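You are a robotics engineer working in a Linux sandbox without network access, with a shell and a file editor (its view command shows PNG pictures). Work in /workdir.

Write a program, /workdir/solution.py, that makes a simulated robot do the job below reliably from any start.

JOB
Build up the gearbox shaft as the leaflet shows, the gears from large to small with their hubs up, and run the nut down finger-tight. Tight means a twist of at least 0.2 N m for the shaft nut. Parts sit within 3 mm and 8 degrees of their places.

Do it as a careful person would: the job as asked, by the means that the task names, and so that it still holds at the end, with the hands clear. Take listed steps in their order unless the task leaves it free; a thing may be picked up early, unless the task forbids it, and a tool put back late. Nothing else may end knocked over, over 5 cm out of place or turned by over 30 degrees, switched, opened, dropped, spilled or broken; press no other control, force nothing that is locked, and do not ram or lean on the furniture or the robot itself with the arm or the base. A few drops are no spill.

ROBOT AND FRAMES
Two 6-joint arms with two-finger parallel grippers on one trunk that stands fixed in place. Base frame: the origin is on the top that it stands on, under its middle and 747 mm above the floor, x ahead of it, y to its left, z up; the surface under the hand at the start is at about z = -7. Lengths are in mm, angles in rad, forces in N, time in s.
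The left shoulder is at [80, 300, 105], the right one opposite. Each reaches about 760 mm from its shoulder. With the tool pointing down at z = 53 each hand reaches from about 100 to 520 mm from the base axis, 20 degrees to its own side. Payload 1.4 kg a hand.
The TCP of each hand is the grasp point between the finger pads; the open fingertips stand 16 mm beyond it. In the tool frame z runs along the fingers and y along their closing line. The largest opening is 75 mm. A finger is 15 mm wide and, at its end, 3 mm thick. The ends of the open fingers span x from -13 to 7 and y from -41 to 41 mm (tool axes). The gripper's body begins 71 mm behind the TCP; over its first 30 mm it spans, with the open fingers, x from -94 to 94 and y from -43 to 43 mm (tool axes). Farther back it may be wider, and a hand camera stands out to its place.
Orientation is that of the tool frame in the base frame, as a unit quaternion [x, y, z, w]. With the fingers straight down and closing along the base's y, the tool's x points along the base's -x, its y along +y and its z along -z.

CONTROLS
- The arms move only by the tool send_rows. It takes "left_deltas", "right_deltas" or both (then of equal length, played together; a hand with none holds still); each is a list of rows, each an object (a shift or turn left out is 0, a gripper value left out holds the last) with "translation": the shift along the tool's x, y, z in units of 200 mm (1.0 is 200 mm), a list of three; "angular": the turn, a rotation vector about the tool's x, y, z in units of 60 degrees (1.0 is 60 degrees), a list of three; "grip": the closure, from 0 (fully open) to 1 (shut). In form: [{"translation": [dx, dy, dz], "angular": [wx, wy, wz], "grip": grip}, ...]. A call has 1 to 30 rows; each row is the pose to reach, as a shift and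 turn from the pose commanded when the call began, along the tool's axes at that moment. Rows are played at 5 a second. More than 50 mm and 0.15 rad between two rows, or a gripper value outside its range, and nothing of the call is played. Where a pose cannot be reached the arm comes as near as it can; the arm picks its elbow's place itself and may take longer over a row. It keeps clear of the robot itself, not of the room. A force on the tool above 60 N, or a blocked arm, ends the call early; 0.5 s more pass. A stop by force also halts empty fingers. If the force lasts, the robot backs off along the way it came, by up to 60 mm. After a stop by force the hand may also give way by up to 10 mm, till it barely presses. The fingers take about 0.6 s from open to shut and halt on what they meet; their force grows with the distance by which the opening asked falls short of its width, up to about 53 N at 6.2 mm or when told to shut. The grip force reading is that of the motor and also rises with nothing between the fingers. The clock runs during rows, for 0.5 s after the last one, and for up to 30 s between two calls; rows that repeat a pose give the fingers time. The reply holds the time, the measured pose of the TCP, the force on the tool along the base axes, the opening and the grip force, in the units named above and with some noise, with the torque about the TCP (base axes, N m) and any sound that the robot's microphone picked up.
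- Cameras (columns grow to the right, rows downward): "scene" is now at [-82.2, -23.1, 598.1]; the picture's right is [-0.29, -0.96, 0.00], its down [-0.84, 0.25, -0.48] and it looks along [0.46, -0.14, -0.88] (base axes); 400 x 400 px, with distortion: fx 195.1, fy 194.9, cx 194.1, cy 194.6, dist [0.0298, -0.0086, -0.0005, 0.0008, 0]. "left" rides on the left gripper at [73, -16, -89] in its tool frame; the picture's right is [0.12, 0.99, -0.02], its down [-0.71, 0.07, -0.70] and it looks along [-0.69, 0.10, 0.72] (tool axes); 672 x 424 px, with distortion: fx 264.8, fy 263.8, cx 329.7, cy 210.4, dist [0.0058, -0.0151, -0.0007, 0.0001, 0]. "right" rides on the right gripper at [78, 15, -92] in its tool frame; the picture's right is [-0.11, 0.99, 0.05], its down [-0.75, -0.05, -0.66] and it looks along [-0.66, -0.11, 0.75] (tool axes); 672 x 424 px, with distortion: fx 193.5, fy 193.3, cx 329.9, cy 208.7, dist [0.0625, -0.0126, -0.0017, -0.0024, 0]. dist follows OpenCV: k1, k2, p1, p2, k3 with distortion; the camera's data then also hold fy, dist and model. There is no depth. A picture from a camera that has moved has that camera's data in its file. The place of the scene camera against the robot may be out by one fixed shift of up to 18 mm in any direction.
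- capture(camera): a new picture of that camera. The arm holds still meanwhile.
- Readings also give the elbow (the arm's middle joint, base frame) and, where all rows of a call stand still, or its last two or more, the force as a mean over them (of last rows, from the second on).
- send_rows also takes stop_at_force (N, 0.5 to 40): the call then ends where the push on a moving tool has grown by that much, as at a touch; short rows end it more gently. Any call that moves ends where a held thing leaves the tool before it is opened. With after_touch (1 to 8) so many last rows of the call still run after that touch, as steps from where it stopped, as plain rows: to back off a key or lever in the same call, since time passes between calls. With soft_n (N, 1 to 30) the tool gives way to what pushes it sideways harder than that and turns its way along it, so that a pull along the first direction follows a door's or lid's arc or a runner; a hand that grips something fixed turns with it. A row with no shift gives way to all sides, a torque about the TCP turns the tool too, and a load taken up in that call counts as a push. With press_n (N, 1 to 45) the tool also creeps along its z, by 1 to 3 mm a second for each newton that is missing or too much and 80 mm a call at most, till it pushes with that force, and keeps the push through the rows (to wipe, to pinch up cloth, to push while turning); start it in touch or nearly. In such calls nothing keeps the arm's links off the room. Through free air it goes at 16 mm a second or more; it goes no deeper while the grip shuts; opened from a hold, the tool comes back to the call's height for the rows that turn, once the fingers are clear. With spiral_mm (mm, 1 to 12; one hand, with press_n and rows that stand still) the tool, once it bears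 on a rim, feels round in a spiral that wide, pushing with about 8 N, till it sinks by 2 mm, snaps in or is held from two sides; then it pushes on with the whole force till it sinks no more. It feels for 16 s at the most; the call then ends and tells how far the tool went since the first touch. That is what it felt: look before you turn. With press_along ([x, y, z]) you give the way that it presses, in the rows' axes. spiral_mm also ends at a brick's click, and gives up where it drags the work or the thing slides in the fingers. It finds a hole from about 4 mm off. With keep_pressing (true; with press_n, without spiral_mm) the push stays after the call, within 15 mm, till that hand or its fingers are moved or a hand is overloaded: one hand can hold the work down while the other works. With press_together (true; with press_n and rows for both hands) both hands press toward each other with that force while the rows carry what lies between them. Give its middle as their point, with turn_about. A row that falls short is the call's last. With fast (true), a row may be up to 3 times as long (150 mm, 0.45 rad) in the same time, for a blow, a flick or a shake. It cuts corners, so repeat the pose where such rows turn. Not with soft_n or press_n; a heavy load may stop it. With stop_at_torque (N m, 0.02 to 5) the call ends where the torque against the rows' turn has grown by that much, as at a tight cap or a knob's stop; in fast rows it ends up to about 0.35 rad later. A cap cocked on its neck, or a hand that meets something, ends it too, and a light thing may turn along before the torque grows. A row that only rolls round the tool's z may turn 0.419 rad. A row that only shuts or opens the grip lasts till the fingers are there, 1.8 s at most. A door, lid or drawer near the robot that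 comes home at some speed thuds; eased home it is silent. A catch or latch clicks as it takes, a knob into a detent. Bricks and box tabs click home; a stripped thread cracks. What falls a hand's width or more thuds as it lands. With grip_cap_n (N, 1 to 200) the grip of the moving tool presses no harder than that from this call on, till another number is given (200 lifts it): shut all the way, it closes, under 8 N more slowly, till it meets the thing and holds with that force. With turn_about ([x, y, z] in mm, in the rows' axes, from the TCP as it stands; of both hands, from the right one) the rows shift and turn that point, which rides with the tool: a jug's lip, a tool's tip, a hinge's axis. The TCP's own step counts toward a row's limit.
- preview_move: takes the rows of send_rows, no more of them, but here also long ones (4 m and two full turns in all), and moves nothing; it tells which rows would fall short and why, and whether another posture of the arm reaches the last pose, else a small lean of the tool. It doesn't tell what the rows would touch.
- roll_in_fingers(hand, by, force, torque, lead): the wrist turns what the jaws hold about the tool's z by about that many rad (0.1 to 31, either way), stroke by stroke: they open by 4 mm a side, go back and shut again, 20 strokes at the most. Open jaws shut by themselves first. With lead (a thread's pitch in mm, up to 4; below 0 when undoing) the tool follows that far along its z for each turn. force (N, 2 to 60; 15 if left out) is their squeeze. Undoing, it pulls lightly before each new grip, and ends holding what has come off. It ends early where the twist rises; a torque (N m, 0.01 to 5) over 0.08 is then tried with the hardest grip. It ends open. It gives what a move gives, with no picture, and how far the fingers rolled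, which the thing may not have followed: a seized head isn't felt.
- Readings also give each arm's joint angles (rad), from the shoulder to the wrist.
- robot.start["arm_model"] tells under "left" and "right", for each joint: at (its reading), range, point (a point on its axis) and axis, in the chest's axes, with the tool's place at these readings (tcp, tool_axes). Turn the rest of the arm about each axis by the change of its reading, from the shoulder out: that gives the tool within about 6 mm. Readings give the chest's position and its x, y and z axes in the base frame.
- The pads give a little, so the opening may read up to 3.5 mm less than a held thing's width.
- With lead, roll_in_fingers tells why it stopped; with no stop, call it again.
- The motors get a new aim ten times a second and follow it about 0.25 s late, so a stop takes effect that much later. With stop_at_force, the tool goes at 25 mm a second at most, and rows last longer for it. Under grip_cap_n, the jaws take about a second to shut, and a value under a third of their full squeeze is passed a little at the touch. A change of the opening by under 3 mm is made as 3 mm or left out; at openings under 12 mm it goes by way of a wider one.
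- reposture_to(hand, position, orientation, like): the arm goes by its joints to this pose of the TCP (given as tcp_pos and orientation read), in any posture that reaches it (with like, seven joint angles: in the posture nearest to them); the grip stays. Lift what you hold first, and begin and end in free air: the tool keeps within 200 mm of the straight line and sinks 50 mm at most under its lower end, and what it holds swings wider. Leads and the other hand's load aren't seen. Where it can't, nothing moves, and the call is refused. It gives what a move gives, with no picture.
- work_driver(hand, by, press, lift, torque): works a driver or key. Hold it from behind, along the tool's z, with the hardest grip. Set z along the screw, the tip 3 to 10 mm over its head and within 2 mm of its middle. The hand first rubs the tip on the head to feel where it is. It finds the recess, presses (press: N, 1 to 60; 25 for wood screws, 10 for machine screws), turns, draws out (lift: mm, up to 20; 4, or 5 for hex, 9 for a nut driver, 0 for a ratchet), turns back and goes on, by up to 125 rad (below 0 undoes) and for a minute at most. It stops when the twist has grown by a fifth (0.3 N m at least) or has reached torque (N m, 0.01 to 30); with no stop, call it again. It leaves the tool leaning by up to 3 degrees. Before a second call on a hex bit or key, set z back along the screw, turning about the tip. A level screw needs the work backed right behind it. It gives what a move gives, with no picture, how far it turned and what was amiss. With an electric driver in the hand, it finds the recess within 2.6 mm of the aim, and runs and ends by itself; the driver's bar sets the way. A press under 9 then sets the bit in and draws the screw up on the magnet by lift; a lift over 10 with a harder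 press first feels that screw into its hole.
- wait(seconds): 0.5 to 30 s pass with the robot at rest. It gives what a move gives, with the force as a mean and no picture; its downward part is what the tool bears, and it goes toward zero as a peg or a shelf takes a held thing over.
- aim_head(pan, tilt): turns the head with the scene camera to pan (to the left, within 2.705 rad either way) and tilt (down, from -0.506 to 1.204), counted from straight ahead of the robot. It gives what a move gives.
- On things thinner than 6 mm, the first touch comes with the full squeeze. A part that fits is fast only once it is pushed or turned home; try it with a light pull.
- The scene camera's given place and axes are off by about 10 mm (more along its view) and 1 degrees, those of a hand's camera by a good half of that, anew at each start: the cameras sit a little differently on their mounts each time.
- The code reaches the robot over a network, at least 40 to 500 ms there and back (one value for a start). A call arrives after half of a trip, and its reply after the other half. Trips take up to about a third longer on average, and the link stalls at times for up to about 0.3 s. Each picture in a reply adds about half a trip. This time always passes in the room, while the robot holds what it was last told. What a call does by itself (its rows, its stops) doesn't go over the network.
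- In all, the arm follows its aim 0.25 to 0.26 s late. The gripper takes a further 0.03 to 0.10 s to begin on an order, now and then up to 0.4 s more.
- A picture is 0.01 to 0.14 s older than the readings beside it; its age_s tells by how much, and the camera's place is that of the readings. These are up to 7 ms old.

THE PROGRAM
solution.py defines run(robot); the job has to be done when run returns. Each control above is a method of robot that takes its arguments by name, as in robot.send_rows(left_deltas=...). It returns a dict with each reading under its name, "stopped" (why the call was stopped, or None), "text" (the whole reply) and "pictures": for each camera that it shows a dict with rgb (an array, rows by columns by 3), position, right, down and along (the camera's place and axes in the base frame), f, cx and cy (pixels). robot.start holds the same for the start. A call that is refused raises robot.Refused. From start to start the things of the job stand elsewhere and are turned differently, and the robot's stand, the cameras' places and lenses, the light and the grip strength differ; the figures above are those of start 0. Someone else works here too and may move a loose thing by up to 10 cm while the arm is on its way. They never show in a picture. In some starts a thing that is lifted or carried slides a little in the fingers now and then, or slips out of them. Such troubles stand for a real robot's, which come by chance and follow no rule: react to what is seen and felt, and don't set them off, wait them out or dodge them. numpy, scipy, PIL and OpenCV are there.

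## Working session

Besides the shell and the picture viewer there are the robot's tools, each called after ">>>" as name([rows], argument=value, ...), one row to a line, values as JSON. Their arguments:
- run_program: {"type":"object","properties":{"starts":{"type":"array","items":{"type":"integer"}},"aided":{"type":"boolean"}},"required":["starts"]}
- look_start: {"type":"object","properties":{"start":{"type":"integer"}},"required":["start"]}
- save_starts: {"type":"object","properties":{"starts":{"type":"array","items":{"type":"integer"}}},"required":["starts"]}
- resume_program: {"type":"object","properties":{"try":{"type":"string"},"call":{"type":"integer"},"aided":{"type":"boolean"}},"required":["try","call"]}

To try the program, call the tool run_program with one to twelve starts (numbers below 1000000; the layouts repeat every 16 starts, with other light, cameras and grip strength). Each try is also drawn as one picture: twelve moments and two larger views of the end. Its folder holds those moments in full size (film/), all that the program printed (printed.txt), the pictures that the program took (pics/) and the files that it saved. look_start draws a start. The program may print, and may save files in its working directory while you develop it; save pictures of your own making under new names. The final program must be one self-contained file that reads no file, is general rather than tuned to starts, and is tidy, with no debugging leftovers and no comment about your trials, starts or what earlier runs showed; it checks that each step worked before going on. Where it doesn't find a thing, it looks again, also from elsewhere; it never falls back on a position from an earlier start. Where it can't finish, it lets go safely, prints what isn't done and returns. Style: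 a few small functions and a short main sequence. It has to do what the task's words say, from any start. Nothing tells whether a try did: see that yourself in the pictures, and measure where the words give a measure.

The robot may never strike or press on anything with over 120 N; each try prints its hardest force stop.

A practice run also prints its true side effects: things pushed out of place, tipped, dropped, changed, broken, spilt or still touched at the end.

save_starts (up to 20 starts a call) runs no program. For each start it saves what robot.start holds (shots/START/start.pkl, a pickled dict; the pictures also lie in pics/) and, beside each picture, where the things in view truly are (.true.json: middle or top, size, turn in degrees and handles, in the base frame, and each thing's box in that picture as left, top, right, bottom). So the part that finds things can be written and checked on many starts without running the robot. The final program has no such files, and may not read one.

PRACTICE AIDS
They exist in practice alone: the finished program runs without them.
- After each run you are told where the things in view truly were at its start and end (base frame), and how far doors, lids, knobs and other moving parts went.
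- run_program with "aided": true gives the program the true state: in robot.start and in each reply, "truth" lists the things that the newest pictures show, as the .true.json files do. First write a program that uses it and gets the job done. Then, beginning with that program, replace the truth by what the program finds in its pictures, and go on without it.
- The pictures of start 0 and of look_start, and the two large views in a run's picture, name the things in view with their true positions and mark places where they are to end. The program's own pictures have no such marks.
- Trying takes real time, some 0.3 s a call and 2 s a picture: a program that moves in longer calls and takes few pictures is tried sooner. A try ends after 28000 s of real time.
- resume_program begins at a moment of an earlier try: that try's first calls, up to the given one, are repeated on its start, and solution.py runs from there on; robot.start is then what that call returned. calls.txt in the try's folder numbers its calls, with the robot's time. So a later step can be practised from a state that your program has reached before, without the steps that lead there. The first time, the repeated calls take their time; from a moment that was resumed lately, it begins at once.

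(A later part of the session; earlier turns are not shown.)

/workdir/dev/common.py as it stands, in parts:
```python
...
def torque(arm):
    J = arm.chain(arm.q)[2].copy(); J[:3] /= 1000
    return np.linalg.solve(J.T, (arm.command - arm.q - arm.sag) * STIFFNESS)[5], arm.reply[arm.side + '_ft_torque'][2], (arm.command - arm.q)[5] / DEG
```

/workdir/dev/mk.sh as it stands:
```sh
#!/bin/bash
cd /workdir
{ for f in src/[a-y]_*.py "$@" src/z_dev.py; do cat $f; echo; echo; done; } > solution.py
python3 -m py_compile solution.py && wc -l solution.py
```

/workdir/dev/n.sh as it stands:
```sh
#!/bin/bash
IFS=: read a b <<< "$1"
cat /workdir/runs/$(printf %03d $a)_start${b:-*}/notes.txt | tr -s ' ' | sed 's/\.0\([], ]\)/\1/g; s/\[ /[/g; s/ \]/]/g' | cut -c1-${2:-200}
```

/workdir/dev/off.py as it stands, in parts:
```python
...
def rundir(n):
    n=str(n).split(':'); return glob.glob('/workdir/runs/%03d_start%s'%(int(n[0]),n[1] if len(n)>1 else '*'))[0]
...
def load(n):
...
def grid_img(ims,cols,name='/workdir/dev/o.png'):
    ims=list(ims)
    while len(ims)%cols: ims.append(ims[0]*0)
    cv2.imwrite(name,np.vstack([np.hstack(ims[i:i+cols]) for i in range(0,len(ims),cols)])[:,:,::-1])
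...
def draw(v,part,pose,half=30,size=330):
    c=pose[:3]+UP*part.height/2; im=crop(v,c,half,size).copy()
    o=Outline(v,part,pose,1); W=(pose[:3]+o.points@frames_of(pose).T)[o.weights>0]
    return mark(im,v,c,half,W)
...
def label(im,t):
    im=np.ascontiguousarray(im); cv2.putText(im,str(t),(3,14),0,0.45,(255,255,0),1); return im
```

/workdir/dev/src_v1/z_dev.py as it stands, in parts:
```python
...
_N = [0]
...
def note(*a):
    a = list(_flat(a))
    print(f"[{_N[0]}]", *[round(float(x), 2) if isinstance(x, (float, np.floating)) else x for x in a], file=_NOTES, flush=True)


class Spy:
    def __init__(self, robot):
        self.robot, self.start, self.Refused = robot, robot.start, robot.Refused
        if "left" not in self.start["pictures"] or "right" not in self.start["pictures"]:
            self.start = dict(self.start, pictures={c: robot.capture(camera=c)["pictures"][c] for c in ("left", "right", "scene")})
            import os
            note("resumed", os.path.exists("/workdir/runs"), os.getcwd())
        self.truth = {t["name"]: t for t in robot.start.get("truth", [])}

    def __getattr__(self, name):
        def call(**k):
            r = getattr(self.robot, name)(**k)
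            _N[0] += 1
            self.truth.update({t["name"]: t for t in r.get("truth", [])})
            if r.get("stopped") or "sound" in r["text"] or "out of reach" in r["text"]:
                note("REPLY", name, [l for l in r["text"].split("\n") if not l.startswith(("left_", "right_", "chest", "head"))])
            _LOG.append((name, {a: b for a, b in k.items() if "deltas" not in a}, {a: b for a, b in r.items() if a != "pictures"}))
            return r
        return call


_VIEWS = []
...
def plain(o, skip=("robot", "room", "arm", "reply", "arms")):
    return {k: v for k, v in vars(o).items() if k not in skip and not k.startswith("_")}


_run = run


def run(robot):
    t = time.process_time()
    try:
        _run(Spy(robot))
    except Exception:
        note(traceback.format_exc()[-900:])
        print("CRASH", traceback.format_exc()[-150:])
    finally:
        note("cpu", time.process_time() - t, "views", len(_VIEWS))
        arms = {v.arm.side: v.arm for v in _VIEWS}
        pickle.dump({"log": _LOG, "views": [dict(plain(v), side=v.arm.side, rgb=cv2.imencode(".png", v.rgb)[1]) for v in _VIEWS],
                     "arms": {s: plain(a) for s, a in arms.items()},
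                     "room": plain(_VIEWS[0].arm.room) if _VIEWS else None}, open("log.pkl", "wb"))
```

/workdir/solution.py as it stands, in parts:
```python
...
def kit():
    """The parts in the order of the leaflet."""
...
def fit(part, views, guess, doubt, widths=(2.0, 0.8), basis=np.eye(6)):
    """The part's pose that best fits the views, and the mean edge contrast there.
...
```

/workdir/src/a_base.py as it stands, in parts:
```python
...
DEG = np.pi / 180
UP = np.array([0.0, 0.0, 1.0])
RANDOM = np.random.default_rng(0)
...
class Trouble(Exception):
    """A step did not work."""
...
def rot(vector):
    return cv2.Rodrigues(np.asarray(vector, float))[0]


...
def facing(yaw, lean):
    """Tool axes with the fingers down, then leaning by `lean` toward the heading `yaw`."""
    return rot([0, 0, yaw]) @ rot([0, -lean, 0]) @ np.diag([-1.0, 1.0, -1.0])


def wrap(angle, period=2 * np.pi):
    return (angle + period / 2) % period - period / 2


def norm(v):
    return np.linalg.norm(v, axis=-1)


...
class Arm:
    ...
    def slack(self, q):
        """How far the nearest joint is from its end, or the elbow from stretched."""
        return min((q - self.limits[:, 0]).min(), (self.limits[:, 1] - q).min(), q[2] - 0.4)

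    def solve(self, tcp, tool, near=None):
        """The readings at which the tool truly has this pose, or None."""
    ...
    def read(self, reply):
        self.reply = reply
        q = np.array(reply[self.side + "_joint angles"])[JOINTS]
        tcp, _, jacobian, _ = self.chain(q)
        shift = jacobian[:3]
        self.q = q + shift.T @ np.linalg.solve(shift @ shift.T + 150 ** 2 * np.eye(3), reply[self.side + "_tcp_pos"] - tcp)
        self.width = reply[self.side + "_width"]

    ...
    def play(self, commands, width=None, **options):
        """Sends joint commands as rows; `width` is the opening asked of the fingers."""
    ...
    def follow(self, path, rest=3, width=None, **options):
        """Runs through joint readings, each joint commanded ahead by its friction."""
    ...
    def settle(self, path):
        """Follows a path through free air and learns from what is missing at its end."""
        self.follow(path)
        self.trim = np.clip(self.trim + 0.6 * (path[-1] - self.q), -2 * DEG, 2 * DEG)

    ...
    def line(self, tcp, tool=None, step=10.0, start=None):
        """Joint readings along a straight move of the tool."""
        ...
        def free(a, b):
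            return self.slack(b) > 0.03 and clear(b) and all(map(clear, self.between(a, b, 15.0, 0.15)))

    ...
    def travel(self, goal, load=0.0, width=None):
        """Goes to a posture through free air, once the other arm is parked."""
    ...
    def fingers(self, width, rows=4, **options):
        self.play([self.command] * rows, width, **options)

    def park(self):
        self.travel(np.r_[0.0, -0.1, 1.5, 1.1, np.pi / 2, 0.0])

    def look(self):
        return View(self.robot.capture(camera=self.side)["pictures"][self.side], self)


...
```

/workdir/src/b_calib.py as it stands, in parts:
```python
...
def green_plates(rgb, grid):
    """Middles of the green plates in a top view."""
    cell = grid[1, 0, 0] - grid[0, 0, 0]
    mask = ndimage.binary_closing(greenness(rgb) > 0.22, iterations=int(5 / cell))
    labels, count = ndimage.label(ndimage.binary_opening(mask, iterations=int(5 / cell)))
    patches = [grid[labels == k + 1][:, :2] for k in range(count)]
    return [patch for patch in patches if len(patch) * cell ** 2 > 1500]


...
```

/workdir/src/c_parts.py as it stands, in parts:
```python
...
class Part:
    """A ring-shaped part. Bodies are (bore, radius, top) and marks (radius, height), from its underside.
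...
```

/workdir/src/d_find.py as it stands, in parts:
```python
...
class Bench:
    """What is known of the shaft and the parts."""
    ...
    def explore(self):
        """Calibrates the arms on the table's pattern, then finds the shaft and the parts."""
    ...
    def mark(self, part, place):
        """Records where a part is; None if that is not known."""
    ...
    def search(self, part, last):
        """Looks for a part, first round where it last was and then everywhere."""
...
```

```bash
cd /workdir && python3 - <<'E'
s=open('src/b_calib.py').read()
s=s.replace('''    patches = [grid[labels == k + 1][:, :2] for k in range(count)]
    return [patch for patch in patches if len(patch) * cell ** 2 > 1500]
''','''    patches = [grid.transpose(1, 0, 2)[labels.T == k + 1] for k in range(count)]
    return [plate.mean(0)[:2] for patch in patches if len(patch) * cell ** 2 > 1500
            for plate in np.array_split(patch, 1 + int(len(patch) * cell ** 2 > 10000))]
''')
open('src/b_calib.py','w').write(s)
s=open('src/z_dev.py').read()
s=s.replace('''class Spy:
''','''_TRUTH = {}
_NAMES = dict(zip([p.name for p in kit()], ['large ball bearing', 'large gear', 'medium splined gear', 'brass selector sleeve', 'medium plain gear', 'small gear', 'black spacer', 'small ball bearing', 'shaft washer', 'shaft nut']))


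def tr(part):
    t = _TRUTH.get(_NAMES[part.name])
    return f"T{[round(c) for c in t['centre']]} y{t['yaw']:.0f} t{t['tilt']}" if t else ""


class Spy:
''').replace('''self.truth = {t["name"]: t for t in robot.start.get("truth", [])}''','''_TRUTH.update({t["name"]: t for t in robot.start.get("truth", [])})''').replace("self.truth.update","_TRUTH.update")
s=s.replace('''"room": plain(_VIEWS[0].arm.room) if _VIEWS else None}''','''"bench": _state(_B[0]) if _B else None, "states": _STATES,
                     "room": _room(_VIEWS[0].arm.room) if _VIEWS else None}''')
s=s.replace('''_run = run
''','''def _room(room):
    return dict(plain(room), busy=None, posts={getattr(k, "name", k): v for k, v in room.posts.items()})


def _state(b):
    return pickle.loads(pickle.dumps({"room": _room(b.room), "scale": Part.scale, "errors": [a.errors for a in b.arms], "plates": b.plates, "axis": getattr(b, "axis", None),
            "tips": [b.tips.get(a) for a in b.arms], "done": len(b.done), "places": [(p.place, p.spin) for p in b.parts],
            "busy": b.room.busy and b.room.busy.side}))


_B, _STATES = [], {}
_explore, _mount = Bench.explore, mount


def _spy_explore(b):
    _B.append(b)
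    if "RESUME" not in globals():
        return _explore(b)
    import glob
    s = pickle.load(open(glob.glob(f"/workdir/runs/{RESUME[0]}")[0] + "/log.pkl", "rb"))["states"][RESUME[1]]
    vars(b.room).update(s["room"])
    by = {p.name: p for p in b.parts}
    b.room.posts = {by.get(k, k): v for k, v in b.room.posts.items()}
    Part.scale, b.plates, b.axis, b.tips, b.done = s["scale"], s["plates"], s["axis"], dict(zip(b.arms, s["tips"])), b.parts[:s["done"]]
    for a, e in zip(b.arms, s["errors"]):
        a.errors = e
        if a.side == s["busy"]:
            b.room.busy = a
    for p, (place, spin) in zip(b.parts, s["places"]):
        p.place, p.spin = place, spin


def mount(b, part):
    if part in b.done:
        return
    _STATES[_N[0]] = _state(b)
    note("=====", part.name)
    return _mount(b, part)


Bench.explore = _spy_explore
_run = run
''')
open('src/z_dev.py','w').write(s)
E
cat > src/e_grip.py <<'E'
# ---------------------------------------------------------------- taking and putting down

class Grip:
    """A hold on a part's hub with leaning fingers, whose tips reach down to what lies beside it."""

    def __init__(self, arm, part, lean):
        self.arm, self.part, self.lean = arm, part, lean
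        self.opening = 2 * part.hub + 18
        tool = facing(0, lean)
        self.offset = (tool @ (-1, 0, 10) * (1, 1, 0) - UP * (16 + part.ledge)) @ tool     # of the part's underside
        self.yaw = self.shaft_yaw = 0.0

    def pose(self, place, yaw):
        tool = facing(yaw, self.lean)
        return place - tool @ self.offset, tool

    def posture(self, place, yaw):
        return self.arm.solve(*self.pose(place, yaw))

    def place(self):
        tcp, tool = self.arm.pose()
        return tcp + tool @ self.offset

    def path(self, place, step=10.0):
        return self.arm.line(*self.pose(place, self.yaw), step)

    def holds(self):
        return -3.5 < self.arm.width - 2 * self.part.hub < 2.5

    def clearance(self, place, yaw, heights=(0, HOVER), turn=0.0):
        """The open hand's least gap at these heights over a place; negative if they are out of reach."""
        postures = [self.posture(place + UP * height, yaw + twist) for height in heights for twist in {-turn, turn}]
        if any(q is None or self.arm.slack(q) < 0.05 for q in postures):
            return -99.0
        return min(self.arm.gap(q, -30, 0, self.opening) for q in postures)

    def aim(self, place, spin=None):
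        """Chooses the yaw for taking the part at a place; gives its merit, or None if none is free."""
        heading = self.arm.heading(place)
        turns = np.arange(-110, 111, 10) * DEG if spin is None else wrap(spin + 90 * DEG - heading, 60 * DEG) + np.arange(-2, 3) * 60 * DEG
        best = None
        for turn in sorted(turns, key=abs):
            if best is not None and best > 12 - 4 * abs(turn):
                break
            gap = self.clearance(place, heading + turn)
            if gap > 1 and (best is None or min(gap, 12) - 4 * abs(turn) > best):
                best, self.yaw = min(gap, 12) - 4 * abs(turn), heading + turn
        return best

    def serves(self, tip):
        """Chooses the yaw for work at the shaft; False if this grip cannot do it."""
        turn = STROKE / 2 + 2 * DEG if self.part.hexagon else TWIST
        for aside in np.array([0, 10, -10, 20, -20, 30, -30]) * DEG:
            self.shaft_yaw = self.arm.heading(tip) + aside
            if (self.clearance(tip, self.shaft_yaw, (14,), turn) > 8
                    and self.posture(tip - UP * DEPTH, self.shaft_yaw) is not None):
                return True
        return False

    def shut(self):
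        self.arm.fingers(0)
        self.arm.mass = self.part.mass * self.holds()

    def open(self, gap=12):
        self.arm.mass = 0.0
        self.arm.play([self.arm.q] * 2)
        self.arm.fingers(2 * self.part.hub + gap, 5)

    def sighting(self, view):
        """Where the held part seems to be in the tool's frame, its tilt, and the edge contrast."""
        yaw = np.arctan2(-view.tool[0, 1], view.tool[1, 1])
        frame = view.tool @ facing(0, self.lean).T
        guess = np.r_[view.tcp + view.tool @ self.offset, np.cross(UP, frame[:, 2])[:2], yaw + 90 * DEG]
        pose, contrast = fit(self.part, [view], guess, [3, 0.7, 3, 0.02, 0.08, 0], (4, 2, 0.8), np.kron(np.eye(2), frame))
        return (pose[:3] - view.tcp) @ view.tool, (pose - guess)[3:] @ frame[:, 1], contrast


def choose_grip(bench, part, for_shaft=True):
    """The best way to take a part where it lies, or None."""
    place, options = part.place, []
    bench.mark(part, None)
    for arm, lean in itertools.product(bench.arms, (20, 26, 32, 14, 8) if for_shaft else (20, 32, 8, -5, -20)):
        grip = Grip(arm, part, lean * DEG)
        if for_shaft and not grip.serves(bench.tips[arm]):
            continue
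        merit = grip.aim(place, part.spin if part.hexagon else None)
        if merit is not None:
            options.append((merit - 0.3 * abs(lean - 21) - 0.01 * norm(bench.axis - arm.points[0, :2]), grip))
    bench.mark(part, place)
    return max(options, key=lambda option: option[0])[1] if options else None


def hover(bench, grip):
    """Goes over the part and measures its place anew."""
    arm, part = grip.arm, grip.part
    arm.travel(grip.posture(part.place + UP * HOVER, grip.yaw), width=grip.opening)
    view = arm.look()
    pose, contrast = fit(part, [view], np.r_[part.place, 0, 0, part.spin], [3, 3, 0, 0, 0, 0.4 * part.hexagon], (4, 2, 0.8))
    note("hover", view.k, arm.side, grip.lean / DEG, (grip.yaw - arm.heading(part.place)) / DEG, (pose[:3] - part.place)[:2], (pose[5] - part.spin) / DEG, contrast, tr(part))
    if contrast < 0.3:
        raise Trouble(f"the {part.name} is no longer where it was")
    grip.yaw += wrap(pose[5] - part.spin, 60 * DEG)
    part.place, part.spin = pose[:3], pose[5]


def take(bench, grip):
    """Picks the part up."""
    arm, part = grip.arm, grip.part
    hover(bench, grip)
    bench.grip, grip.origin = grip, part.place
    arm.settle(grip.path(part.place + UP * 16, 5))
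    arm.follow(grip.path(part.place - UP * 2.5, 3))
    down = grip.place() - part.place
    grip.shut()
    note("shut", down, grip.place() - part.place, arm.width - 2 * part.hub, tr(part))
    if not grip.holds():
        raise Trouble(f"the fingers missed the {part.name}")
    tcp, tool = arm.pose()
    grip.offset = (part.place - tcp) @ tool * (1, 0, 1)
    v = arm.look()
    s = grip.sighting(v)
    note("held", v.k, grip.offset, s[0] - grip.offset, s[1] / DEG, s[2])
    bench.mark(part, None)
    arm.follow(grip.path(grip.origin + UP * HOVER))
    v = arm.look()
    s = grip.sighting(v)
    note("lifted", v.k, s[0] - grip.offset, s[1] / DEG, s[2], tr(part))
    if not grip.holds():
        raise Trouble(f"the {part.name} slipped out")


def put_down(bench, grip, place):
    grip.arm.travel(grip.posture(place + UP * HOVER, grip.yaw), grip.part.radius)
    grip.arm.settle(grip.path(place + UP * 16, 5))
    grip.arm.follow(grip.path(place - UP * 5, 2))
    grip.open()
    bench.mark(grip.part, np.r_[grip.place()[:2], place[2]])
    grip.arm.follow(grip.path(place + UP * HOVER))
    bench.grip = None


def move_to_open_ground(bench, part):
    """Lays a part where an arm can take it for the shaft."""
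    grip, origin = choose_grip(bench, part, for_shaft=False), part.place
    if grip is None:
        raise Trouble(f"no hand can get at the {part.name}")
    bench.mark(part, None)
    spots = [np.array([x, y, bench.room.table]) for x in range(170, 420, 20) for y in range(-340, 200, 20)]
    spots = [spot for spot in spots if bench.room.gap(spot[None], part.radius, -99) > 25
             and norm(spot[:2] - bench.plates).min() > 90 + part.radius]
    for spot in sorted(spots, key=lambda spot: norm(spot - origin))[::3]:
        part.place = spot
        good = (grip.aim(spot) or 0) > 8 and choose_grip(bench, part)
        bench.mark(part, None)
        if good:
            yaw = grip.yaw
            grip.aim(origin, part.spin if part.hexagon else None)
            bench.mark(part, origin)
            note("relay", part.name, origin, spot)
            take(bench, grip)
            part.spin, grip.yaw = part.spin + yaw - grip.yaw, yaw
            return put_down(bench, grip, spot)
    raise Trouble(f"there is no free place for the {part.name}")
E
cat > src/f_build.py <<'E'
# ---------------------------------------------------------------- work at the shaft

def rosette(path, radius):
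    """Adds wrist sweeps through the middle, in ever new directions, that feel for a bore."""
    count = np.arange(len(path))
    sweep = radius / 195 * np.sin(count * np.pi / 3) * np.exp(1j * (0.21 * count + RANDOM.uniform(0, np.pi)))
    return [*(path + np.outer(sweep.real, np.eye(6)[3]) + np.outer(sweep.imag, np.eye(6)[4])), path[-1]]


def over_the_tip(grip, tip):
    """Brings the held part just above the shaft."""
    arm, grip.yaw = grip.arm, grip.shaft_yaw + STROKE / 2 * grip.part.hexagon
    tcp = grip.pose(tip + UP * 30, grip.yaw)[0]
    postures = [arm.solve(tcp, facing(grip.yaw, grip.lean + more * DEG)) for more in (0, 4, 8, 12)]
    arm.travel(next((q for q in postures if q is not None), None), grip.part.radius)
    arm.settle(grip.path(tip + UP * 14, 3))
    v = arm.look()
    s = grip.sighting(v)
    note("above", v.k, s[0] - grip.offset, s[1] / DEG, s[2], grip.place() - tip, tr(grip.part))
    arm.settle(grip.path(tip + UP * 6, 2))
    note("ready", grip.place() - tip, tr(grip.part))
    if not grip.holds():
        raise Trouble(f"the {grip.part.name} slipped out")


def feel_down(grip, tip, depth, radius):
    """Lowers the part toward a depth below the tip while feeling about; gives the depth reached."""
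    path = grip.path(tip - UP * depth, 0.5)
    grip.arm.follow(rosette(path + path[-1:] * (22 - len(path)), radius))
    note("feel", depth, radius, grip.place() - tip, tr(grip.part))
    return tip[2] - grip.place()[2]


def over_the_thread(grip, tip, depth):
    for radius in (2.5, 4.0, 5.5, 7.0):
        if feel_down(grip, tip, depth + 5, radius) > depth:
            return
    raise Trouble(f"the {grip.part.name} does not go over the shaft")


def onto_the_ribs(grip, tip):
    """Works the part onto the ribs. It is turned bit by bit and let go in between, so that it centres itself."""
    shoulder, arm = THREAD * Part.scale, grip.arm
    for attempt in range(30):
        if feel_down(grip, tip, shoulder + 9, 4.0 if attempt < 2 else 1.5) > shoulder + 4.5:
            return
        if attempt > 0:
            grip.open(8)
            if grip.yaw < grip.shaft_yaw - TWIST + 4 * DEG:
                grip.yaw = grip.shaft_yaw + TWIST
                arm.follow(grip.path(tip - UP * (shoulder - 4), 2))
                arm.follow(grip.path(tip - UP * shoulder, 2))
            arm.fingers(2 * grip.part.hub - 8)
            note("regrip", arm.width - 2 * grip.part.hub, grip.place() - tip, tr(grip.part))
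            if not grip.holds():
                return
            grip.shut()
            grip.yaw -= 5 * DEG
    raise Trouble(f"the {grip.part.name} does not go onto the ribs")


def slide_on(grip, tip, seat):
    """Threads the held part on the shaft and lowers it as far as the hand can follow."""
    over_the_thread(grip, tip, 4.0)
    if grip.part.bore > 8:
        onto_the_ribs(grip, tip)
        if grip.holds():
            grip.arm.follow(grip.path(np.r_[tip[:2], max(tip[2] - DEPTH, seat[2] + 2)], 4))
            note("low", grip.place() - tip, tr(grip.part))


def run_down(grip, tip, seat):
    """Starts the nut and turns it, a sixth of a turn at a time, till the twist has risen enough."""
    arm, twists = grip.arm, []
    feel_down(grip, tip, 6, 2.5)
    height = grip.place()[2] - 3
    for stroke in range(90):
        for _ in range(6):
            grip.yaw -= STROKE / 6
            arm.follow(grip.path(np.r_[tip[:2], height]), rest=2)
            twists.append(arm.reply[arm.side + "_ft_torque"][2])
            if stroke > 5 and twists[-1] > np.median(twists) + TIGHT:
                note("tight", np.array(twists[-6:]), tr(grip.part))
                return
        note("stroke", stroke, np.array(twists[-6:]), grip.place() - tip, arm.width, tr(grip.part))
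        grip.open(16)
        height = max(tip[2] - 1.5 - stroke * PITCH / 6, seat[2] + 3.5)
        grip.yaw += STROKE
        arm.settle(grip.path(np.r_[tip[:2], height]))
        grip.shut()
        if not grip.holds():
            raise Trouble("the nut is not on the thread")
    raise Trouble("the nut does not get tight")


def let_go(bench):
    """Frees the hand: a held part stays on the shaft or goes back where it lay."""
    grip = bench.grip
    if grip is None:
        return
    bench.grip, tip, place = None, bench.tips[grip.arm], grip.place()
    on_shaft = norm(place[:2] - tip[:2]) < 15 and place[2] < tip[2] - 1
    if grip.holds() and not on_shaft and grip.aim(grip.origin) is not None:
        return put_down(bench, grip, grip.origin)
    grip.open(14)
    if on_shaft or place[2] < grip.origin[2] + 25:
        grip.arm.follow(grip.path(tip + UP * 14 if on_shaft else grip.origin + UP * HOVER, 8))


def height_on_shaft(bench, arm, part):
    """Looks at the stack from the side; gives the height of the part's underside, or None."""
    tip, seat, views = bench.tips[arm], bench.seat(part), []
    for turn in (-0.35, 0.35):
        yaw = arm.heading(tip) + turn
        postures = [arm.solve(tip + rot(UP * yaw) @ (-55, 0, 25), facing(yaw, lean * DEG)) for lean in (15, 20, 25, 30)]
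        postures = [q for q in postures if q is not None and arm.gap(q, width=60) > 10]
        if postures:
            arm.travel(postures[0], width=60)
            views.append(arm.look())
    fits = [fit(part, views, np.r_[seat[:2], height, 0, 0, 0], [0.7, 0.7, 1.5, 0, 0, 0.5 * part.hexagon], (1.5, 0.8))
            for height in (seat[2], tip[2] - THREAD * Part.scale, tip[2] - 1)]
    note("seat", [v.k for v in views], [(round(f[0][2] - seat[2], 1), round(float(f[1]), 2)) for f in fits], tr(part))
    return seat[2]


def mount(bench, part):
    """Puts a part in its place on the shaft, and tries anew where something goes wrong."""
    last = part.place
    for _ in range(6):
        try:
            if part.place is None:
                bench.search(part, last)
            last = part.place
            if choose_grip(bench, part) is None:
                move_to_open_ground(bench, part)
            grip = choose_grip(bench, part)
            tip = bench.tips[grip.arm]
            take(bench, grip)
            over_the_tip(grip, tip)
            (run_down if part.hexagon else slide_on)(grip, tip, bench.seat(part))
            let_go(bench)
            height_on_shaft(bench, grip.arm, part)
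            bench.mark(part, bench.seat(part))
            bench.done.append(part)
            return
        except Trouble as trouble:
            note("TROUBLE", trouble, tr(part))
            last = last if bench.grip is None else bench.grip.place()
            bench.mark(part, None)
            let_go(bench)
    raise Trouble(f"the {part.name} could not be mounted")


def clear_the_foot(bench):
    """Moves away parts that the growing stack would put out of reach."""
    for k, part in enumerate(bench.parts):
        if part.place is not None and norm(part.place[:2] - bench.axis) < 130:
            stack = {("stack", other): (*bench.axis, other.radius + 3, bench.seat(other)[2] + other.height) for other in bench.parts[:k]}
            free, bench.room.posts = bench.room.posts, {**bench.room.posts, **stack}
            under = any(norm(part.place[:2] - bench.axis) < post[2] + part.radius + 5 for post in stack.values())
            hemmed = under or choose_grip(bench, part) is None
            bench.room.posts = free
            if hemmed:
                move_to_open_ground(bench, part)


def run(robot):
    bench = Bench(robot)
    try:
        bench.explore()
        clear_the_foot(bench)
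        for part in bench.parts:
            mount(bench, part)
    except Trouble as trouble:
        print(f"Stopped: {trouble}. Not done:", ", ".join(part.name for part in bench.parts if part not in bench.done))
    bench.room.busy.park()
E
python3 - <<'E'
s=open('/workdir/src/e_grip.py').read()
s=s.replace('''class Grip:''','''HOVER, DEPTH = 45.0, 72.0               # how high parts are lifted, how far the hand can follow them down the shaft
TWIST, STROKE = 15 * DEG, 60 * DEG      # the hand's turn either way to match splines, and its stroke on the nut
PITCH, TIGHT = 1.6, 0.38                # the thread's pitch, the rise of twist (N m) at which the nut is tight


class Grip:''',1)
open('/workdir/src/e_grip.py','w').write(s)
E
dev/mk.sh
```

```text
1348 solution.py
```

>>> run_program(starts=[2], aided=true)

```text
start 2: the program ran to its end; ended at 1736 s after 843 calls; force stops 0; side effects: none; picture: runs/022_start2/film.png
truly, at the start (base frame, mm): large ball bearing middle [117.0, -35.0, 5.0], turned -84.0 degrees; large gear middle [432.0, 218.0, 8.0], turned -47.0 degrees; medium splined gear middle [219.0, -21.0, 8.0], turned -143.0 degrees; brass selector sleeve middle [361.0, 57.0, 6.0], turned -5.0 degrees; medium plain gear middle [276.0, 192.0, 8.0], turned -69.0 degrees; small gear middle [408.0, -137.0, 8.0], turned 125.0 degrees; black spacer middle [214.0, -206.0, 5.0], turned 64.0 degrees; small ball bearing middle [371.0, -285.0, 4.0], turned 76.0 degrees; shaft washer middle [275.0, -96.0, 18.0], turned -90.0 degrees; shaft nut middle [223.0, 59.0, 3.0], turned 158.0 degrees; toothed steel plate middle [410.0, 423.0, 18.0], turned -74.0 degrees; toothed steel plate middle [293.0, 422.0, 18.0], turned -90.0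 degrees; clutch spring middle [408.0, 530.0, 24.0], turned -83.0 degrees; knurled spring nut middle [307.0, 533.0, 19.0], turned -104.0 degrees; clutch spring middle [362.0, 560.0, 24.0], turned -93.0 degrees; brass thrust button middle [459.0, 572.0, 12.0], turned -90.0 degrees
truly, at the end (base frame, mm): large gear middle [299.0, 9.0, 49.0], turned -98.0 degrees; medium splined gear middle [300.0, 9.0, 68.0], turned -151.0 degrees; brass selector sleeve middle [299.0, 8.0, 85.0], turned 91.0 degrees; medium plain gear middle [299.0, 9.0, 102.0], turned -86.0 degrees; small gear middle [299.0, 9.0, 121.0], turned 152.0 degrees; black spacer middle [299.0, 9.0, 137.0], turned 105.0 degrees; small ball bearing middle [299.0, 9.0, 149.0], turned 125.0 degrees; shaft washer middle [300.0, 8.0, 157.0], turned -77.0 degrees; shaft nut middle [299.0, 9.0, 164.0], turned 66.0 degrees; toothed steel plate middle [410.0, 423.0, 18.0], turned -74.0 degrees; toothed steel plate middle [293.0, 422.0, 18.0], turned -90.0 degrees; clutch spring middle [408.0, 530.0, 24.0], turned -83.0 degrees; knurled spring nut middle [307.0, 533.0, 19.0], turned -104.0 degrees; clutch spring middle [362.0, 560.0, 24.0], turned -93.0 degrees; brass thrust button middle [459.0, 572.0, 12.0], turned -90.0 degrees; clutch spring middle [393.0, 593.0, 24.0], turned -91.0 degrees
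```

```bash
cd /workdir && dev/n.sh 22 150 | awk '!/stroke/ || (++n%5==1)'
```

```text
[96] calib 3866 1.71 -1.03
[96] calib 4887 1.34 -0.78
[96] calib 4917 0.65 -1.37
[96] calib 4808 0.63 -1.2
[113] shaft [(array([276.25, -101.25, 148.12, 0. , 0. , 0.]), 0.0689151416087921), (array([306.25, 3.75, 155.12, 0. , 0. , 0.]), 0.27814774204537557)]
[113] tips [array([306.29, 3.95, 174.27]), array([306.24, 3.98, 174.24])] 1.01
[113] located large bearing 0.92 [123.08 -35.23 -1.49] -0.29 0 0.51 T[117, -35, 5] y-84 t0
[113] located large gear 0.92 [442.91 210.32 -1.51] -0.31 0 0.48 T[432, 218, 8] y-47 t0
[113] located medium splined gear 0.9 [224.88 -23.78 -1.45] -0.25 0 0.5 T[219, -21, 8] y-143 t0
[113] located brass sleeve 0.93 [369.2 51.57 -2.08] -0.89 0 0.54 T[361, 57, 6] y-5 t0
[113] located medium plain gear 0.9 [286.27 187.89 -0.8] 0.4 0 0.45 T[276, 192, 8] y-69 t0
[113] located small gear 0.85 [411.96 -142.81 -1.59] -0.39 0 0.39 T[408, -137, 8] y125 t0
[113] located black spacer 0.89 [217.19 -208.26 -1.42] -0.22 0 0.46 T[214, -206, 5] y64 t0
[113] located small bearing 0.93 [372.52 -290.51 -1.56] -0.36 0 0.47 T[371, -285, 4] y76 t0
[113] located washer 0.89 [279.64 -99.99 16.71] 17.91 18 0.52 T[275, -96, 18] y-90 t0
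[113] located nut 0.92 [230.98 56.06 -1.7] -0.5 0 0.5 T[223, 59, 3] y158 t0
[113] ===== large bearing
[116] hover 52 right 20 0 [-0.98 2.43] 0 0.05 T[148, 13, 5] y-85 t0
[116] TROUBLE the large bearing is no longer where it was T[148, 13, 5] y-85 t0
[152] search large bearing 130 16 T[148, 13, 5] y-85 t0
[152] located large bearing 0.93 [155.09 11.2 -0.84] 0.36 0 0.55 T[148, 13, 5] y-85 t0
[152] located medium splined gear 0.9 [225.01 -23.72 -1.49] -0.29 0 0.5 T[219, -21, 8] y-143 t0
[152] located brass sleeve 0.91 [368.99 51.3 -1.1] 0.1 0 0.53 T[361, 57, 6] y-5 t0
[152] located medium plain gear 0.82 [286.63 189.18 -2.25] -1.05 0 0.51 T[276, 192, 8] y-69 t0
[152] located black spacer 0.9 [217.64 -207.99 -1.43] -0.23 0 0.38 T[214, -206, 5] y64 t0
[152] located washer 0.9 [279.63 -100. 16.87] 18.07 18 0.5 T[275, -96, 18] y-90 t0
[152] located nut 0.92 [231.26 56.27 -1.51] -0.31 0 0.48 T[223, 59, 3] y158 t0
[155] hover 69 left 20 0 [-0.5 -0.33] 0 0.61 T[148, 13, 5] y-85 t0
[158] shut [-0.47 0.83 0.71] [-1.96 -0.13 0.57] -1.07 T[146, 12, 5] y-85 t0
[159] held 70 [1.11 0. 17.21] [-0.12 -0.09 1.31] 3.19 0.52
[161] lifted 71 [-1.21 -0.28 1.13] 0.17 0.58 T[145, 14, 46] y-86 t0
[164] above 72 [-1.05 -0.24 0.92] 0.02 0.55 [2.58 1.23 11.87] T[302, 9, 192] y-63 t1
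[165] ready [0.6 0.74 4.34] T[300, 8, 184] y-64 t0
[167] feel 9 2.5 [-0.5 -0.89 -8.91] T[299, 7, 171] y-64 t0
[169] feel 26.73 4 [-0.97 -0.89 -20.11] T[298, 7, 160] y-64 t1
[170] feel 26.73 4 [-0.43 -0.75 -20.28] T[299, 7, 160] y-64 t1
[173] regrip -8.07 [-0.97 -1.11 -19.76] T[300, 9, 33] y-48 t0
[180] seat [73, 74] [(0.3, 0.48), (127.6, 0.11), (145.2, 0.11)] T[300, 9, 33] y-48 t0
[180] ===== large gear
[182] hover 75 left 20 0 [-0.21 0.05] 0 0.54 T[432, 218, 8] y-47 t0
[185] shut [0.49 0.12 0.29] [0.33 0.1 -0.5] -1.02 T[433, 218, 8] y-47 t0
[186] held 76 [4.4 -0. 23.95] [-0.19 -0.32 1.19] 1 0.53
[188] lifted 77 [-0.51 -0.3 1.85] 0.86 0.47 T[428, 220, 44] y-47 t2
[191] above 78 [-0.23 -0.33 1.36] 1.22 0.39 [-0.18 2.04 15.31] T[299, 10, 198] y-84 t1
[192] ready [-0.18 0.24 9.62] T[300, 8, 192] y-84 t1
[194] feel 9 2.5 [-0.69 -1.58 -15.42] T[298, 6, 167] y-84 t1
[195] feel 26.73 4 [0.03 -1.42 -19.85] T[299, 6, 163] y-85 t1
[196] feel 26.73 4 [-0.1 -1.68 -20.11] T[300, 7, 163] y-84 t1
[199] regrip -8.12 [0.02 -1.77 -19.17] T[299, 8, 49] y-98 t0
[206] seat [79, 80] [(0, 0.38), (113.2, 0.1), (132, 0.1)] T[299, 8, 49] y-98 t0
[206] ===== medium splined gear
[209] hover 81 right 20 -30 [0.27 0.08] 0 0.45 T[219, -21, 8] y-143 t0
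[212] shut [0.71 0.29 0.38] [1.5 0.98 0.1] -1.02 T[221, -20, 8] y-143 t0
[213] held 82 [6. -0. 24.] [-1.22 0.07 1.24] 1.72 0.4
[215] lifted 83 [-1.76 -0.06 1.5] 1.11 0.41 T[219, -21, 47] y-143 t1
[218] above 84 [-1.67 -0.06 1.65] 1.21 0.42 [1.57 0.71 8.72] T[302, 11, 191] y-121 t1
[219] ready [0.95 0.12 3.88] T[302, 10, 186] y-121 t1
[220] feel 9 2.5 [-0.29 -1.39 -10.32] T[300, 9, 172] y-121 t1
[222] feel 26.73 4 [-1.59 -0.77 -19.83] T[299, 9, 163] y-121 t1
[223] feel 26.73 4 [-1.55 -0.78 -20.02] T[299, 9, 163] y-121 t1
[226] regrip -1.02 [-2.22 -0.28 -19.63] T[299, 9, 163] y-123 t3
[228] feel 26.73 1.5 [-1.33 -0.79 -19.95] T[299, 9, 163] y-128 t2
[231] regrip -8.12 [-2.14 -1.01 -19.62] T[299, 9, 68] y-152 t0
[238] seat [85, 86] [(0, 0.36), (103.5, 0.12), (113.9, 0.15)] T[299, 9, 68] y-152 t0
[238] ===== brass sleeve
[241] hover 87 left 26 -90 [-0.47 0.55] 0 0.48 T[361, 57, 6] y-5 t0
[244] shut [-0.45 -0.04 0.51] [-1.06 0.77 0.26] -1.54 T[360, 58, 6] y-5 t0
[245] held 88 [2.44 0. 16.9] [-1.03 0.31 2.] 0.26 0.44
[247] lifted 89 [-0.46 -0.35 1.19] 0.14 0.47 T[358, 59, 43] y-5 t1
[250] above 90 [-0.44 -0.26 1.28] 0.56 0.45 [1.37 -1.34 12.43] T[300, 7, 193] y74 t1
[251] ready [0.2 -0.05 5.49] T[299, 9, 186] y74 t0
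[253] feel 9 2.5 [-1.23 -1.32 -8.26] T[297, 7, 173] y74 t0
[255] feel 26.73 4 [0.04 -0.22 -21.64] T[299, 9, 159] y74 t1
[256] feel 26.73 4 [0.3 -0.06 -21.86] T[299, 9, 159] y74 t1
[259] regrip -7.54 [-0.16 -0.39 -21.57] T[299, 9, 85] y91 t0
[266] seat [91, 92] [(-0.6, 0.35), (77.8, 0.1), (95.8, 0.11)] T[299, 9, 85] y91 t0
[266] ===== medium plain gear
[268] hover 93 left 20 0 [-1.06 -1.17] 0 0.46 T[276, 192, 8] y-69 t0
[271] shut [3.2 -2.34 0.33] [3.36 -2.57 0.07] -1.02 T[280, 189, 8] y-68 t0
[272] held 94 [8.19 0. 23.13] [-2.74 -0.33 0.41] 3.43 0.46
[274] lifted 95 [-4.39 -0.19 2.11] 2.32 0.43 T[278, 190, 50] y-68 t1
[277] above 96 [-4.41 -0.28 2.16] 2.46 0.38 [-0.47 0.33 16.27] T[302, 5, 200] y-92 t1
[278] ready [-0.56 -0.26 4.95] T[302, 4, 188] y-92 t1
[280] feel 9 2.5 [-1.09 1.26 -13.66] T[302, 5, 169] y-92 t2
[282] feel 26.73 4 [-1.33 2.53 -20.29] T[301, 7, 163] y-92 t1
[283] feel 26.73 4 [-1.64 2.36 -20.41] T[301, 7, 163] y-92 t1
[286] regrip -8.12 [-0.02 3.28 -19.73] T[299, 9, 102] y-86 t0
[293] seat [97, 98] [(-0, 0.31), (62.7, 0.09), (80.7, 0.1)] T[299, 9, 102] y-86 t0
[293] ===== small gear
[296] hover 99 right 20 0 [0.58 0.08] 0 0.43 T[408, -137, 8] y125 t0
[299] shut [1.32 2.19 0.33] [2.02 2.91 0.42] -1.02 T[411, -133, 8] y126 t0
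[300] held 100 [7.27 -0. 23.84] [-2.02 0.17 1.08] 2.78 0.46
[302] lifted 101 [-2.76 -0.05 1.75] 1.83 0.43 T[408, -134, 43] y126 t2
[305] above 102 [-2.21 0.13 1.29] 2.78 0.41 [-0.74 0.97 7.72] T[301, 13, 190] y153 t2
[306] ready [-0.58 0.91 4.33] T[301, 12, 187] y153 t1
[308] feel 9 2.5 [-0.64 -2.05 -10.12] T[301, 9, 172] y153 t1
[310] feel 26.73 4 [-1.69 -2.11 -24.2] T[300, 9, 158] y152 t1
[311] low [-1.99 -2.51 -60.78] T[299, 9, 122] y152 t2
[318] seat [103, 104] [(-0.4, 0.29), (50.4, 0.12), (60.8, 0.16)] T[299, 9, 121] y152 t0
[318] ===== black spacer
[320] hover 105 right 20 -20 [-0.56 -0.49] 0 0.4 T[214, -206, 5] y64 t0
[323] shut [-1.79 -0.75 0.98] [-1.42 -0.61 1.07] -1.56 T[214, -206, 5] y64 t0
[324] held 106 [0.32 0. 18.04] [-0.58 -0.08 0.75] 1.38 0.51
[326] lifted 107 [-1.01 -0.03 1.23] 1.68 0.48 T[213, -207, 48] y64 t0
[329] above 108 [-1.45 -0.14 1.74] 1.49 0.51 [0.93 0.11 9.15] T[300, 9, 189] y105 t1
[330] ready [-0.76 -0.7 3.27] T[299, 8, 183] y105 t0
[331] feel 9 2.5 [-1.09 0.51 -9.8] T[298, 9, 170] y105 t0
[333] feel 26.73 4 [-0.5 0.26 -26.4] T[299, 9, 154] y105 t1
[334] low [-0.06 0.31 -42.25] T[299, 9, 138] y105 t0
[341] seat [109, 110] [(-0.8, 0.29), (22.9, 0.11), (47.2, 0.23)] T[299, 9, 137] y105 t0
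[341] ===== small bearing
[343] hover 111 right 20 0 [0.13 -0.38] 0 0.5 T[371, -285, 4] y76 t0
[346] shut [-1.58 -0.5 0.91] [-0.79 -0.4 1.07] -1.41 T[371, -285, 4] y76 t0
[347] held 112 [0.99 0. 17.8] [-0.44 -0.02 0.64] 0.92 0.49
[349] lifted 113 [-0.58 0.03 0.87] 1.08 0.45 T[369, -285, 43] y76 t1
[352] above 114 [-0.72 0.02 0.84] 0.11 0.52 [0.47 1. 11.76] T[300, 9, 191] y125 t1
[353] ready [0.1 0.6 2.73] T[299, 9, 182] y125 t0
[354] feel 9 2.5 [-0.66 0.81 -10.42] T[299, 9, 169] y125 t0
[356] feel 26.73 4 [-0.29 0.37 -28.73] T[299, 9, 151] y125 t0
[357] low [-0.25 0.31 -28.71] T[299, 9, 151] y125 t0
[364] seat [115, 116] [(-0.3, 0.39), (3.8, 0.27), (27.3, 0.14)] T[299, 9, 149] y125 t0
[364] ===== washer
[367] hover 117 left 20 0 [0.45 0.25] 0 0.57 T[275, -96, 18] y-90 t0
[370] shut [0.99 -1.17 -0.43] [0.67 -1.51 -0.35] -1.44 T[275, -96, 18] y-88 t0
[371] held 118 [2.79 0. 15.62] [-1.1 -0.28 1.37] -0.07 0.49
[373] lifted 119 [-1.35 -0.24 1.46] 2.49 0.42 T[275, -94, 54] y-88 t2
[376] above 120 [-1.54 -0.26 1.69] 1.79 0.4 [1.16 0.89 9.68] T[300, 9, 185] y-77 t1
[377] ready [0.75 1. 4.73] T[300, 9, 180] y-77 t1
[379] feel 9 2.5 [0.09 0.2 -9.2] T[300, 8, 166] y-77 t1
[386] seat [121, 122] [(-0.5, 0.37), (-0.4, 0.37), (14, 0.18)] T[300, 8, 157] y-77 t0
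[386] ===== nut
[389] hover 123 right 20 5.7 [-0.67 -0.23] -1.65 0.52 T[223, 59, 3] y158 t0
[392] shut [-0.56 -0.22 0.62] [-0.63 0.66 0.54] -1.03 T[222, 60, 3] y159 t0
[393] held 124 [1.92 -0. 16.9] [-0.15 0.05 1.61] 10.06 0.54
[395] lifted 125 [-0.77 0.11 1.67] 3.73 0.51 T[220, 56, 39] y159 t1
[398] above 126 [-0.86 0.14 1.67] 4.2 0.48 [1.81 -1.9 16.44] T[301, 7, 195] y172 t0
[399] ready [-0.44 -0.54 3.67] T[299, 8, 182] y172 t1
[400] feel 6 2.5 [-0.05 0.14 -2.75] T[299, 9, 176] y171 t0
[406] stroke 0 [0.13 0.13 0.1 0.12 0.08 0.09] [-0.43 0.45 -3.35] 17 T[299, 9, 176] y112 t0
[456] stroke 5 [0.12 0.1 0.1 0.07 0.09 0.1] [-1.47 -0.17 -4.24] 17 T[299, 9, 174] y173 t0
[506] stroke 10 [0.12 0.16 0.11 0.09 0.09 0.08] [0.63 0.81 -4.11] 17 T[299, 9, 173] y-127 t0
[556] stroke 15 [0.08 0.11 0.06 0.14 0.09 0.07] [0.93 0.9 -4.4] 17 T[299, 9, 171] y-67 t0
[606] stroke 20 [0.09 0.05 0.14 0.09 0.08 0.08] [-0.07 0.44 -7.76] 17 T[299, 9, 170] y-7 t0
[656] stroke 25 [0.11 0.11 0.12 0.07 0.09 0.08] [-0.54 0.41 -7.97] 17 T[299, 9, 169] y53 t0
[706] stroke 30 [0.13 0.07 0.07 0.09 0.08 0.08] [-0.58 0.21 -9.35] 17 T[299, 9, 167] y113 t0
[756] stroke 35 [0.11 0.11 0.08 0.07 0.08 0.11] [0.52 0.53 -11.02] 17 T[299, 9, 166] y172 t0
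[806] stroke 40 [0.09 0.12 0.12 0.08 0.09 0.09] [0.96 0.98 -11.27] 17 T[299, 9, 165] y-127 t0
[835] tight [0.13 0.08 0.11 0.18 0.44 0.65] T[299, 9, 164] y66 t0
[842] seat [127, 128] [(-0.5, 0.27), (-0.8, 0.27), (13.5, 0.17)] T[299, 9, 164] y66 t0
[843] cpu 108.69 views 129
```

View /workdir/runs/022_start2/film.png

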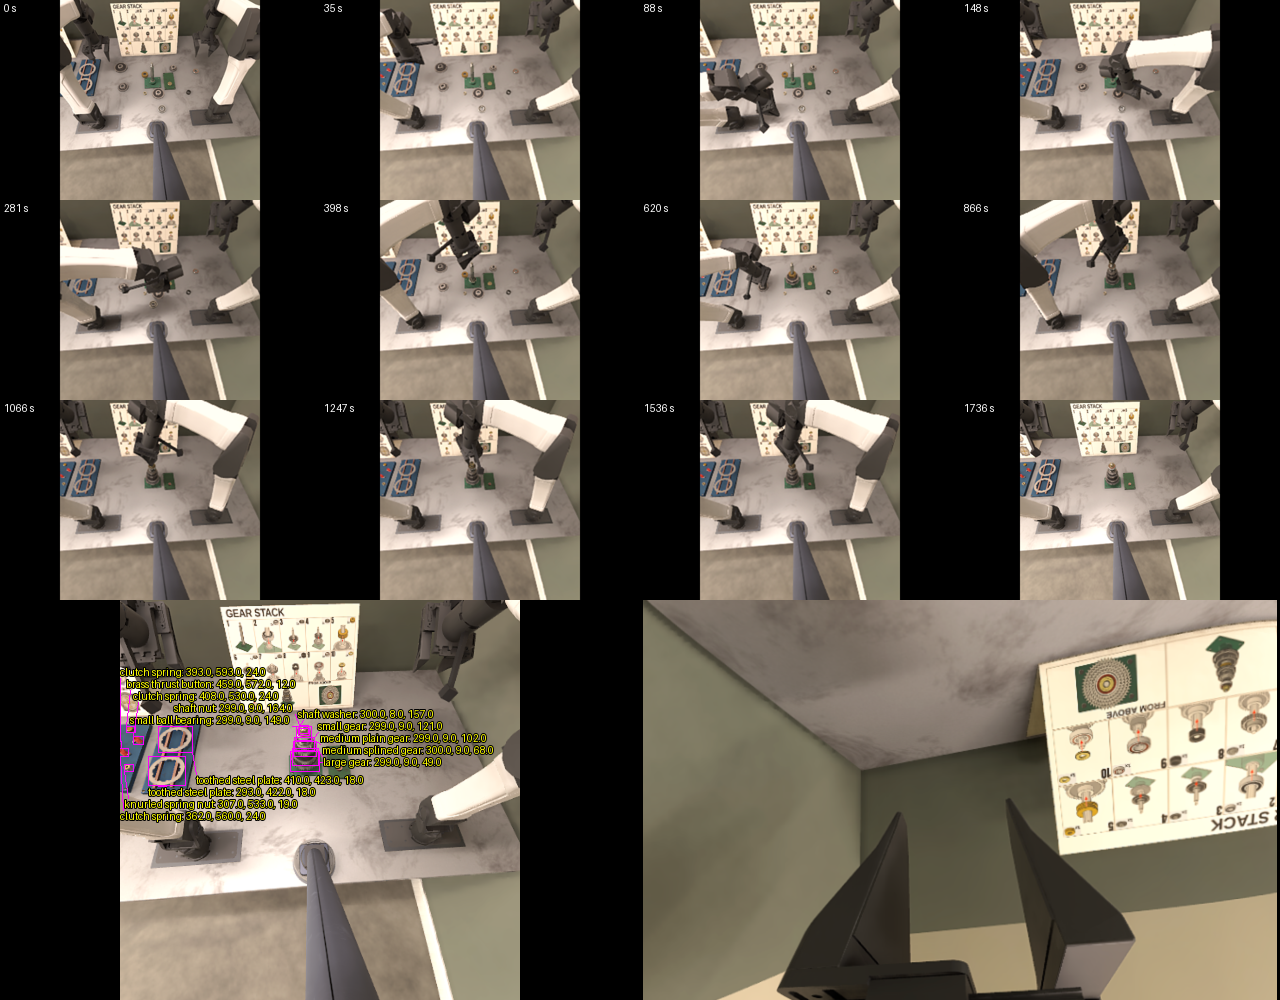

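```bash
cd /workdir && grep shaft runs/022_start2/notes.txt | tr -s ' ' | cut -c150-300; cat >> dev/off.py <<'E'
def bench_of(n):
    D=pickle.load(open(rundir(n)+'/log.pkl','rb')); Part.scale=D['bench']['scale']; return D['bench'],D['states']
E
python3 - <<'E'
exec(open('/workdir/dev/off.py').read())
room,arms,views,log=load(22); b,_=bench_of(22)
p=np.r_[b['tips'][0]-UP*17.5*Part.scale,0,0,0]
grid_img([label(draw(views[k],Tip(),p,18,260),k) for k in (44,45,46,47,48,49,50,51,73,85)],5)
E
```

```text
57)] [306.25 3.75 156.52 0. 0. 0. ] 0.3 [4, 4]
```

View /workdir/dev/o.png

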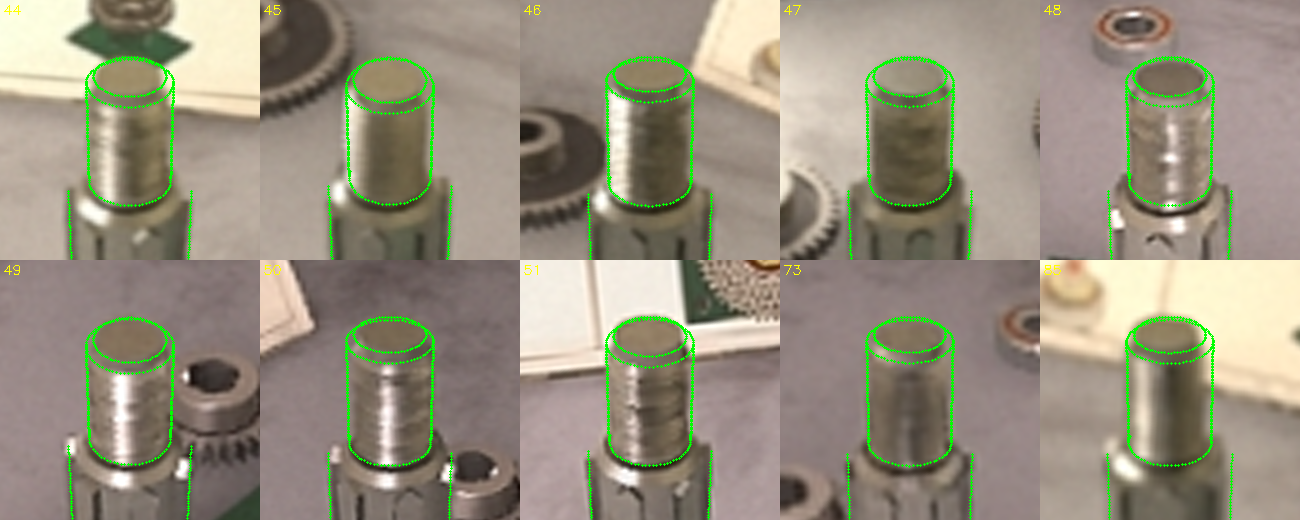

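```bash
cd /workdir && python3 - <<'E'
s=open('src/e_grip.py').read()
s=s.replace('''    v = arm.look()
    s = grip.sighting(v)
    note("held", v.k, grip.offset, s[0] - grip.offset, s[1] / DEG, s[2])
''','''    v = arm.look()
    s = grip.sighting(v)
    note("held", v.k, grip.offset, s[0] - grip.offset, s[1] / DEG, s[2])
    sight = s[0] - (v.eye - v.tcp) @ v.tool
    grip.bias = sight * (tool[2] @ (s[0] - grip.offset)) / (tool[2] @ sight)
''')
open('src/e_grip.py','w').write(s)
s=open('src/f_build.py').read()
s=s.replace('''    note("above", v.k, s[0] - grip.offset, s[1] / DEG, s[2], grip.place() - tip, tr(grip.part))
''','''    note("above", v.k, s[0] - grip.offset, s[0] - grip.bias - grip.offset, s[1] / DEG, s[2], tr(grip.part))
    grip.offset = (s[0] - grip.bias) * (1, 0, 1)
''')
s=s.replace('''feel_down(grip, tip, shoulder + 9, 4.0 if attempt < 2 else 1.5) > shoulder + 4.5:
            return
        if attempt > 0:''','''feel_down(grip, tip, shoulder + 12, (4.0, 9.0, 14.0)[attempt] if attempt < 3 else 6) > shoulder + 7:
            return
        if attempt > 1:''')
open('src/f_build.py','w').write(s)
E
dev/mk.sh
cat > dev/s.sh <<'E'
#!/bin/bash
# summary of a run: s.sh RUN [pattern]
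for d in /workdir/runs/$(printf %03d $1)_start*; do echo "== $(basename $d)"; grep -E "${2:-TROUBLE|REPLY|relay|tight|cpu|Error|search}" $d/notes.txt | tr -s ' ' | sed 's/\.0\([], ]\)/\1/g; s/\[ /[/g; s/ \]/]/g' | cut -c1-${3:-220}; done
E
chmod +x dev/s.sh
```

```text
1351 solution.py
```

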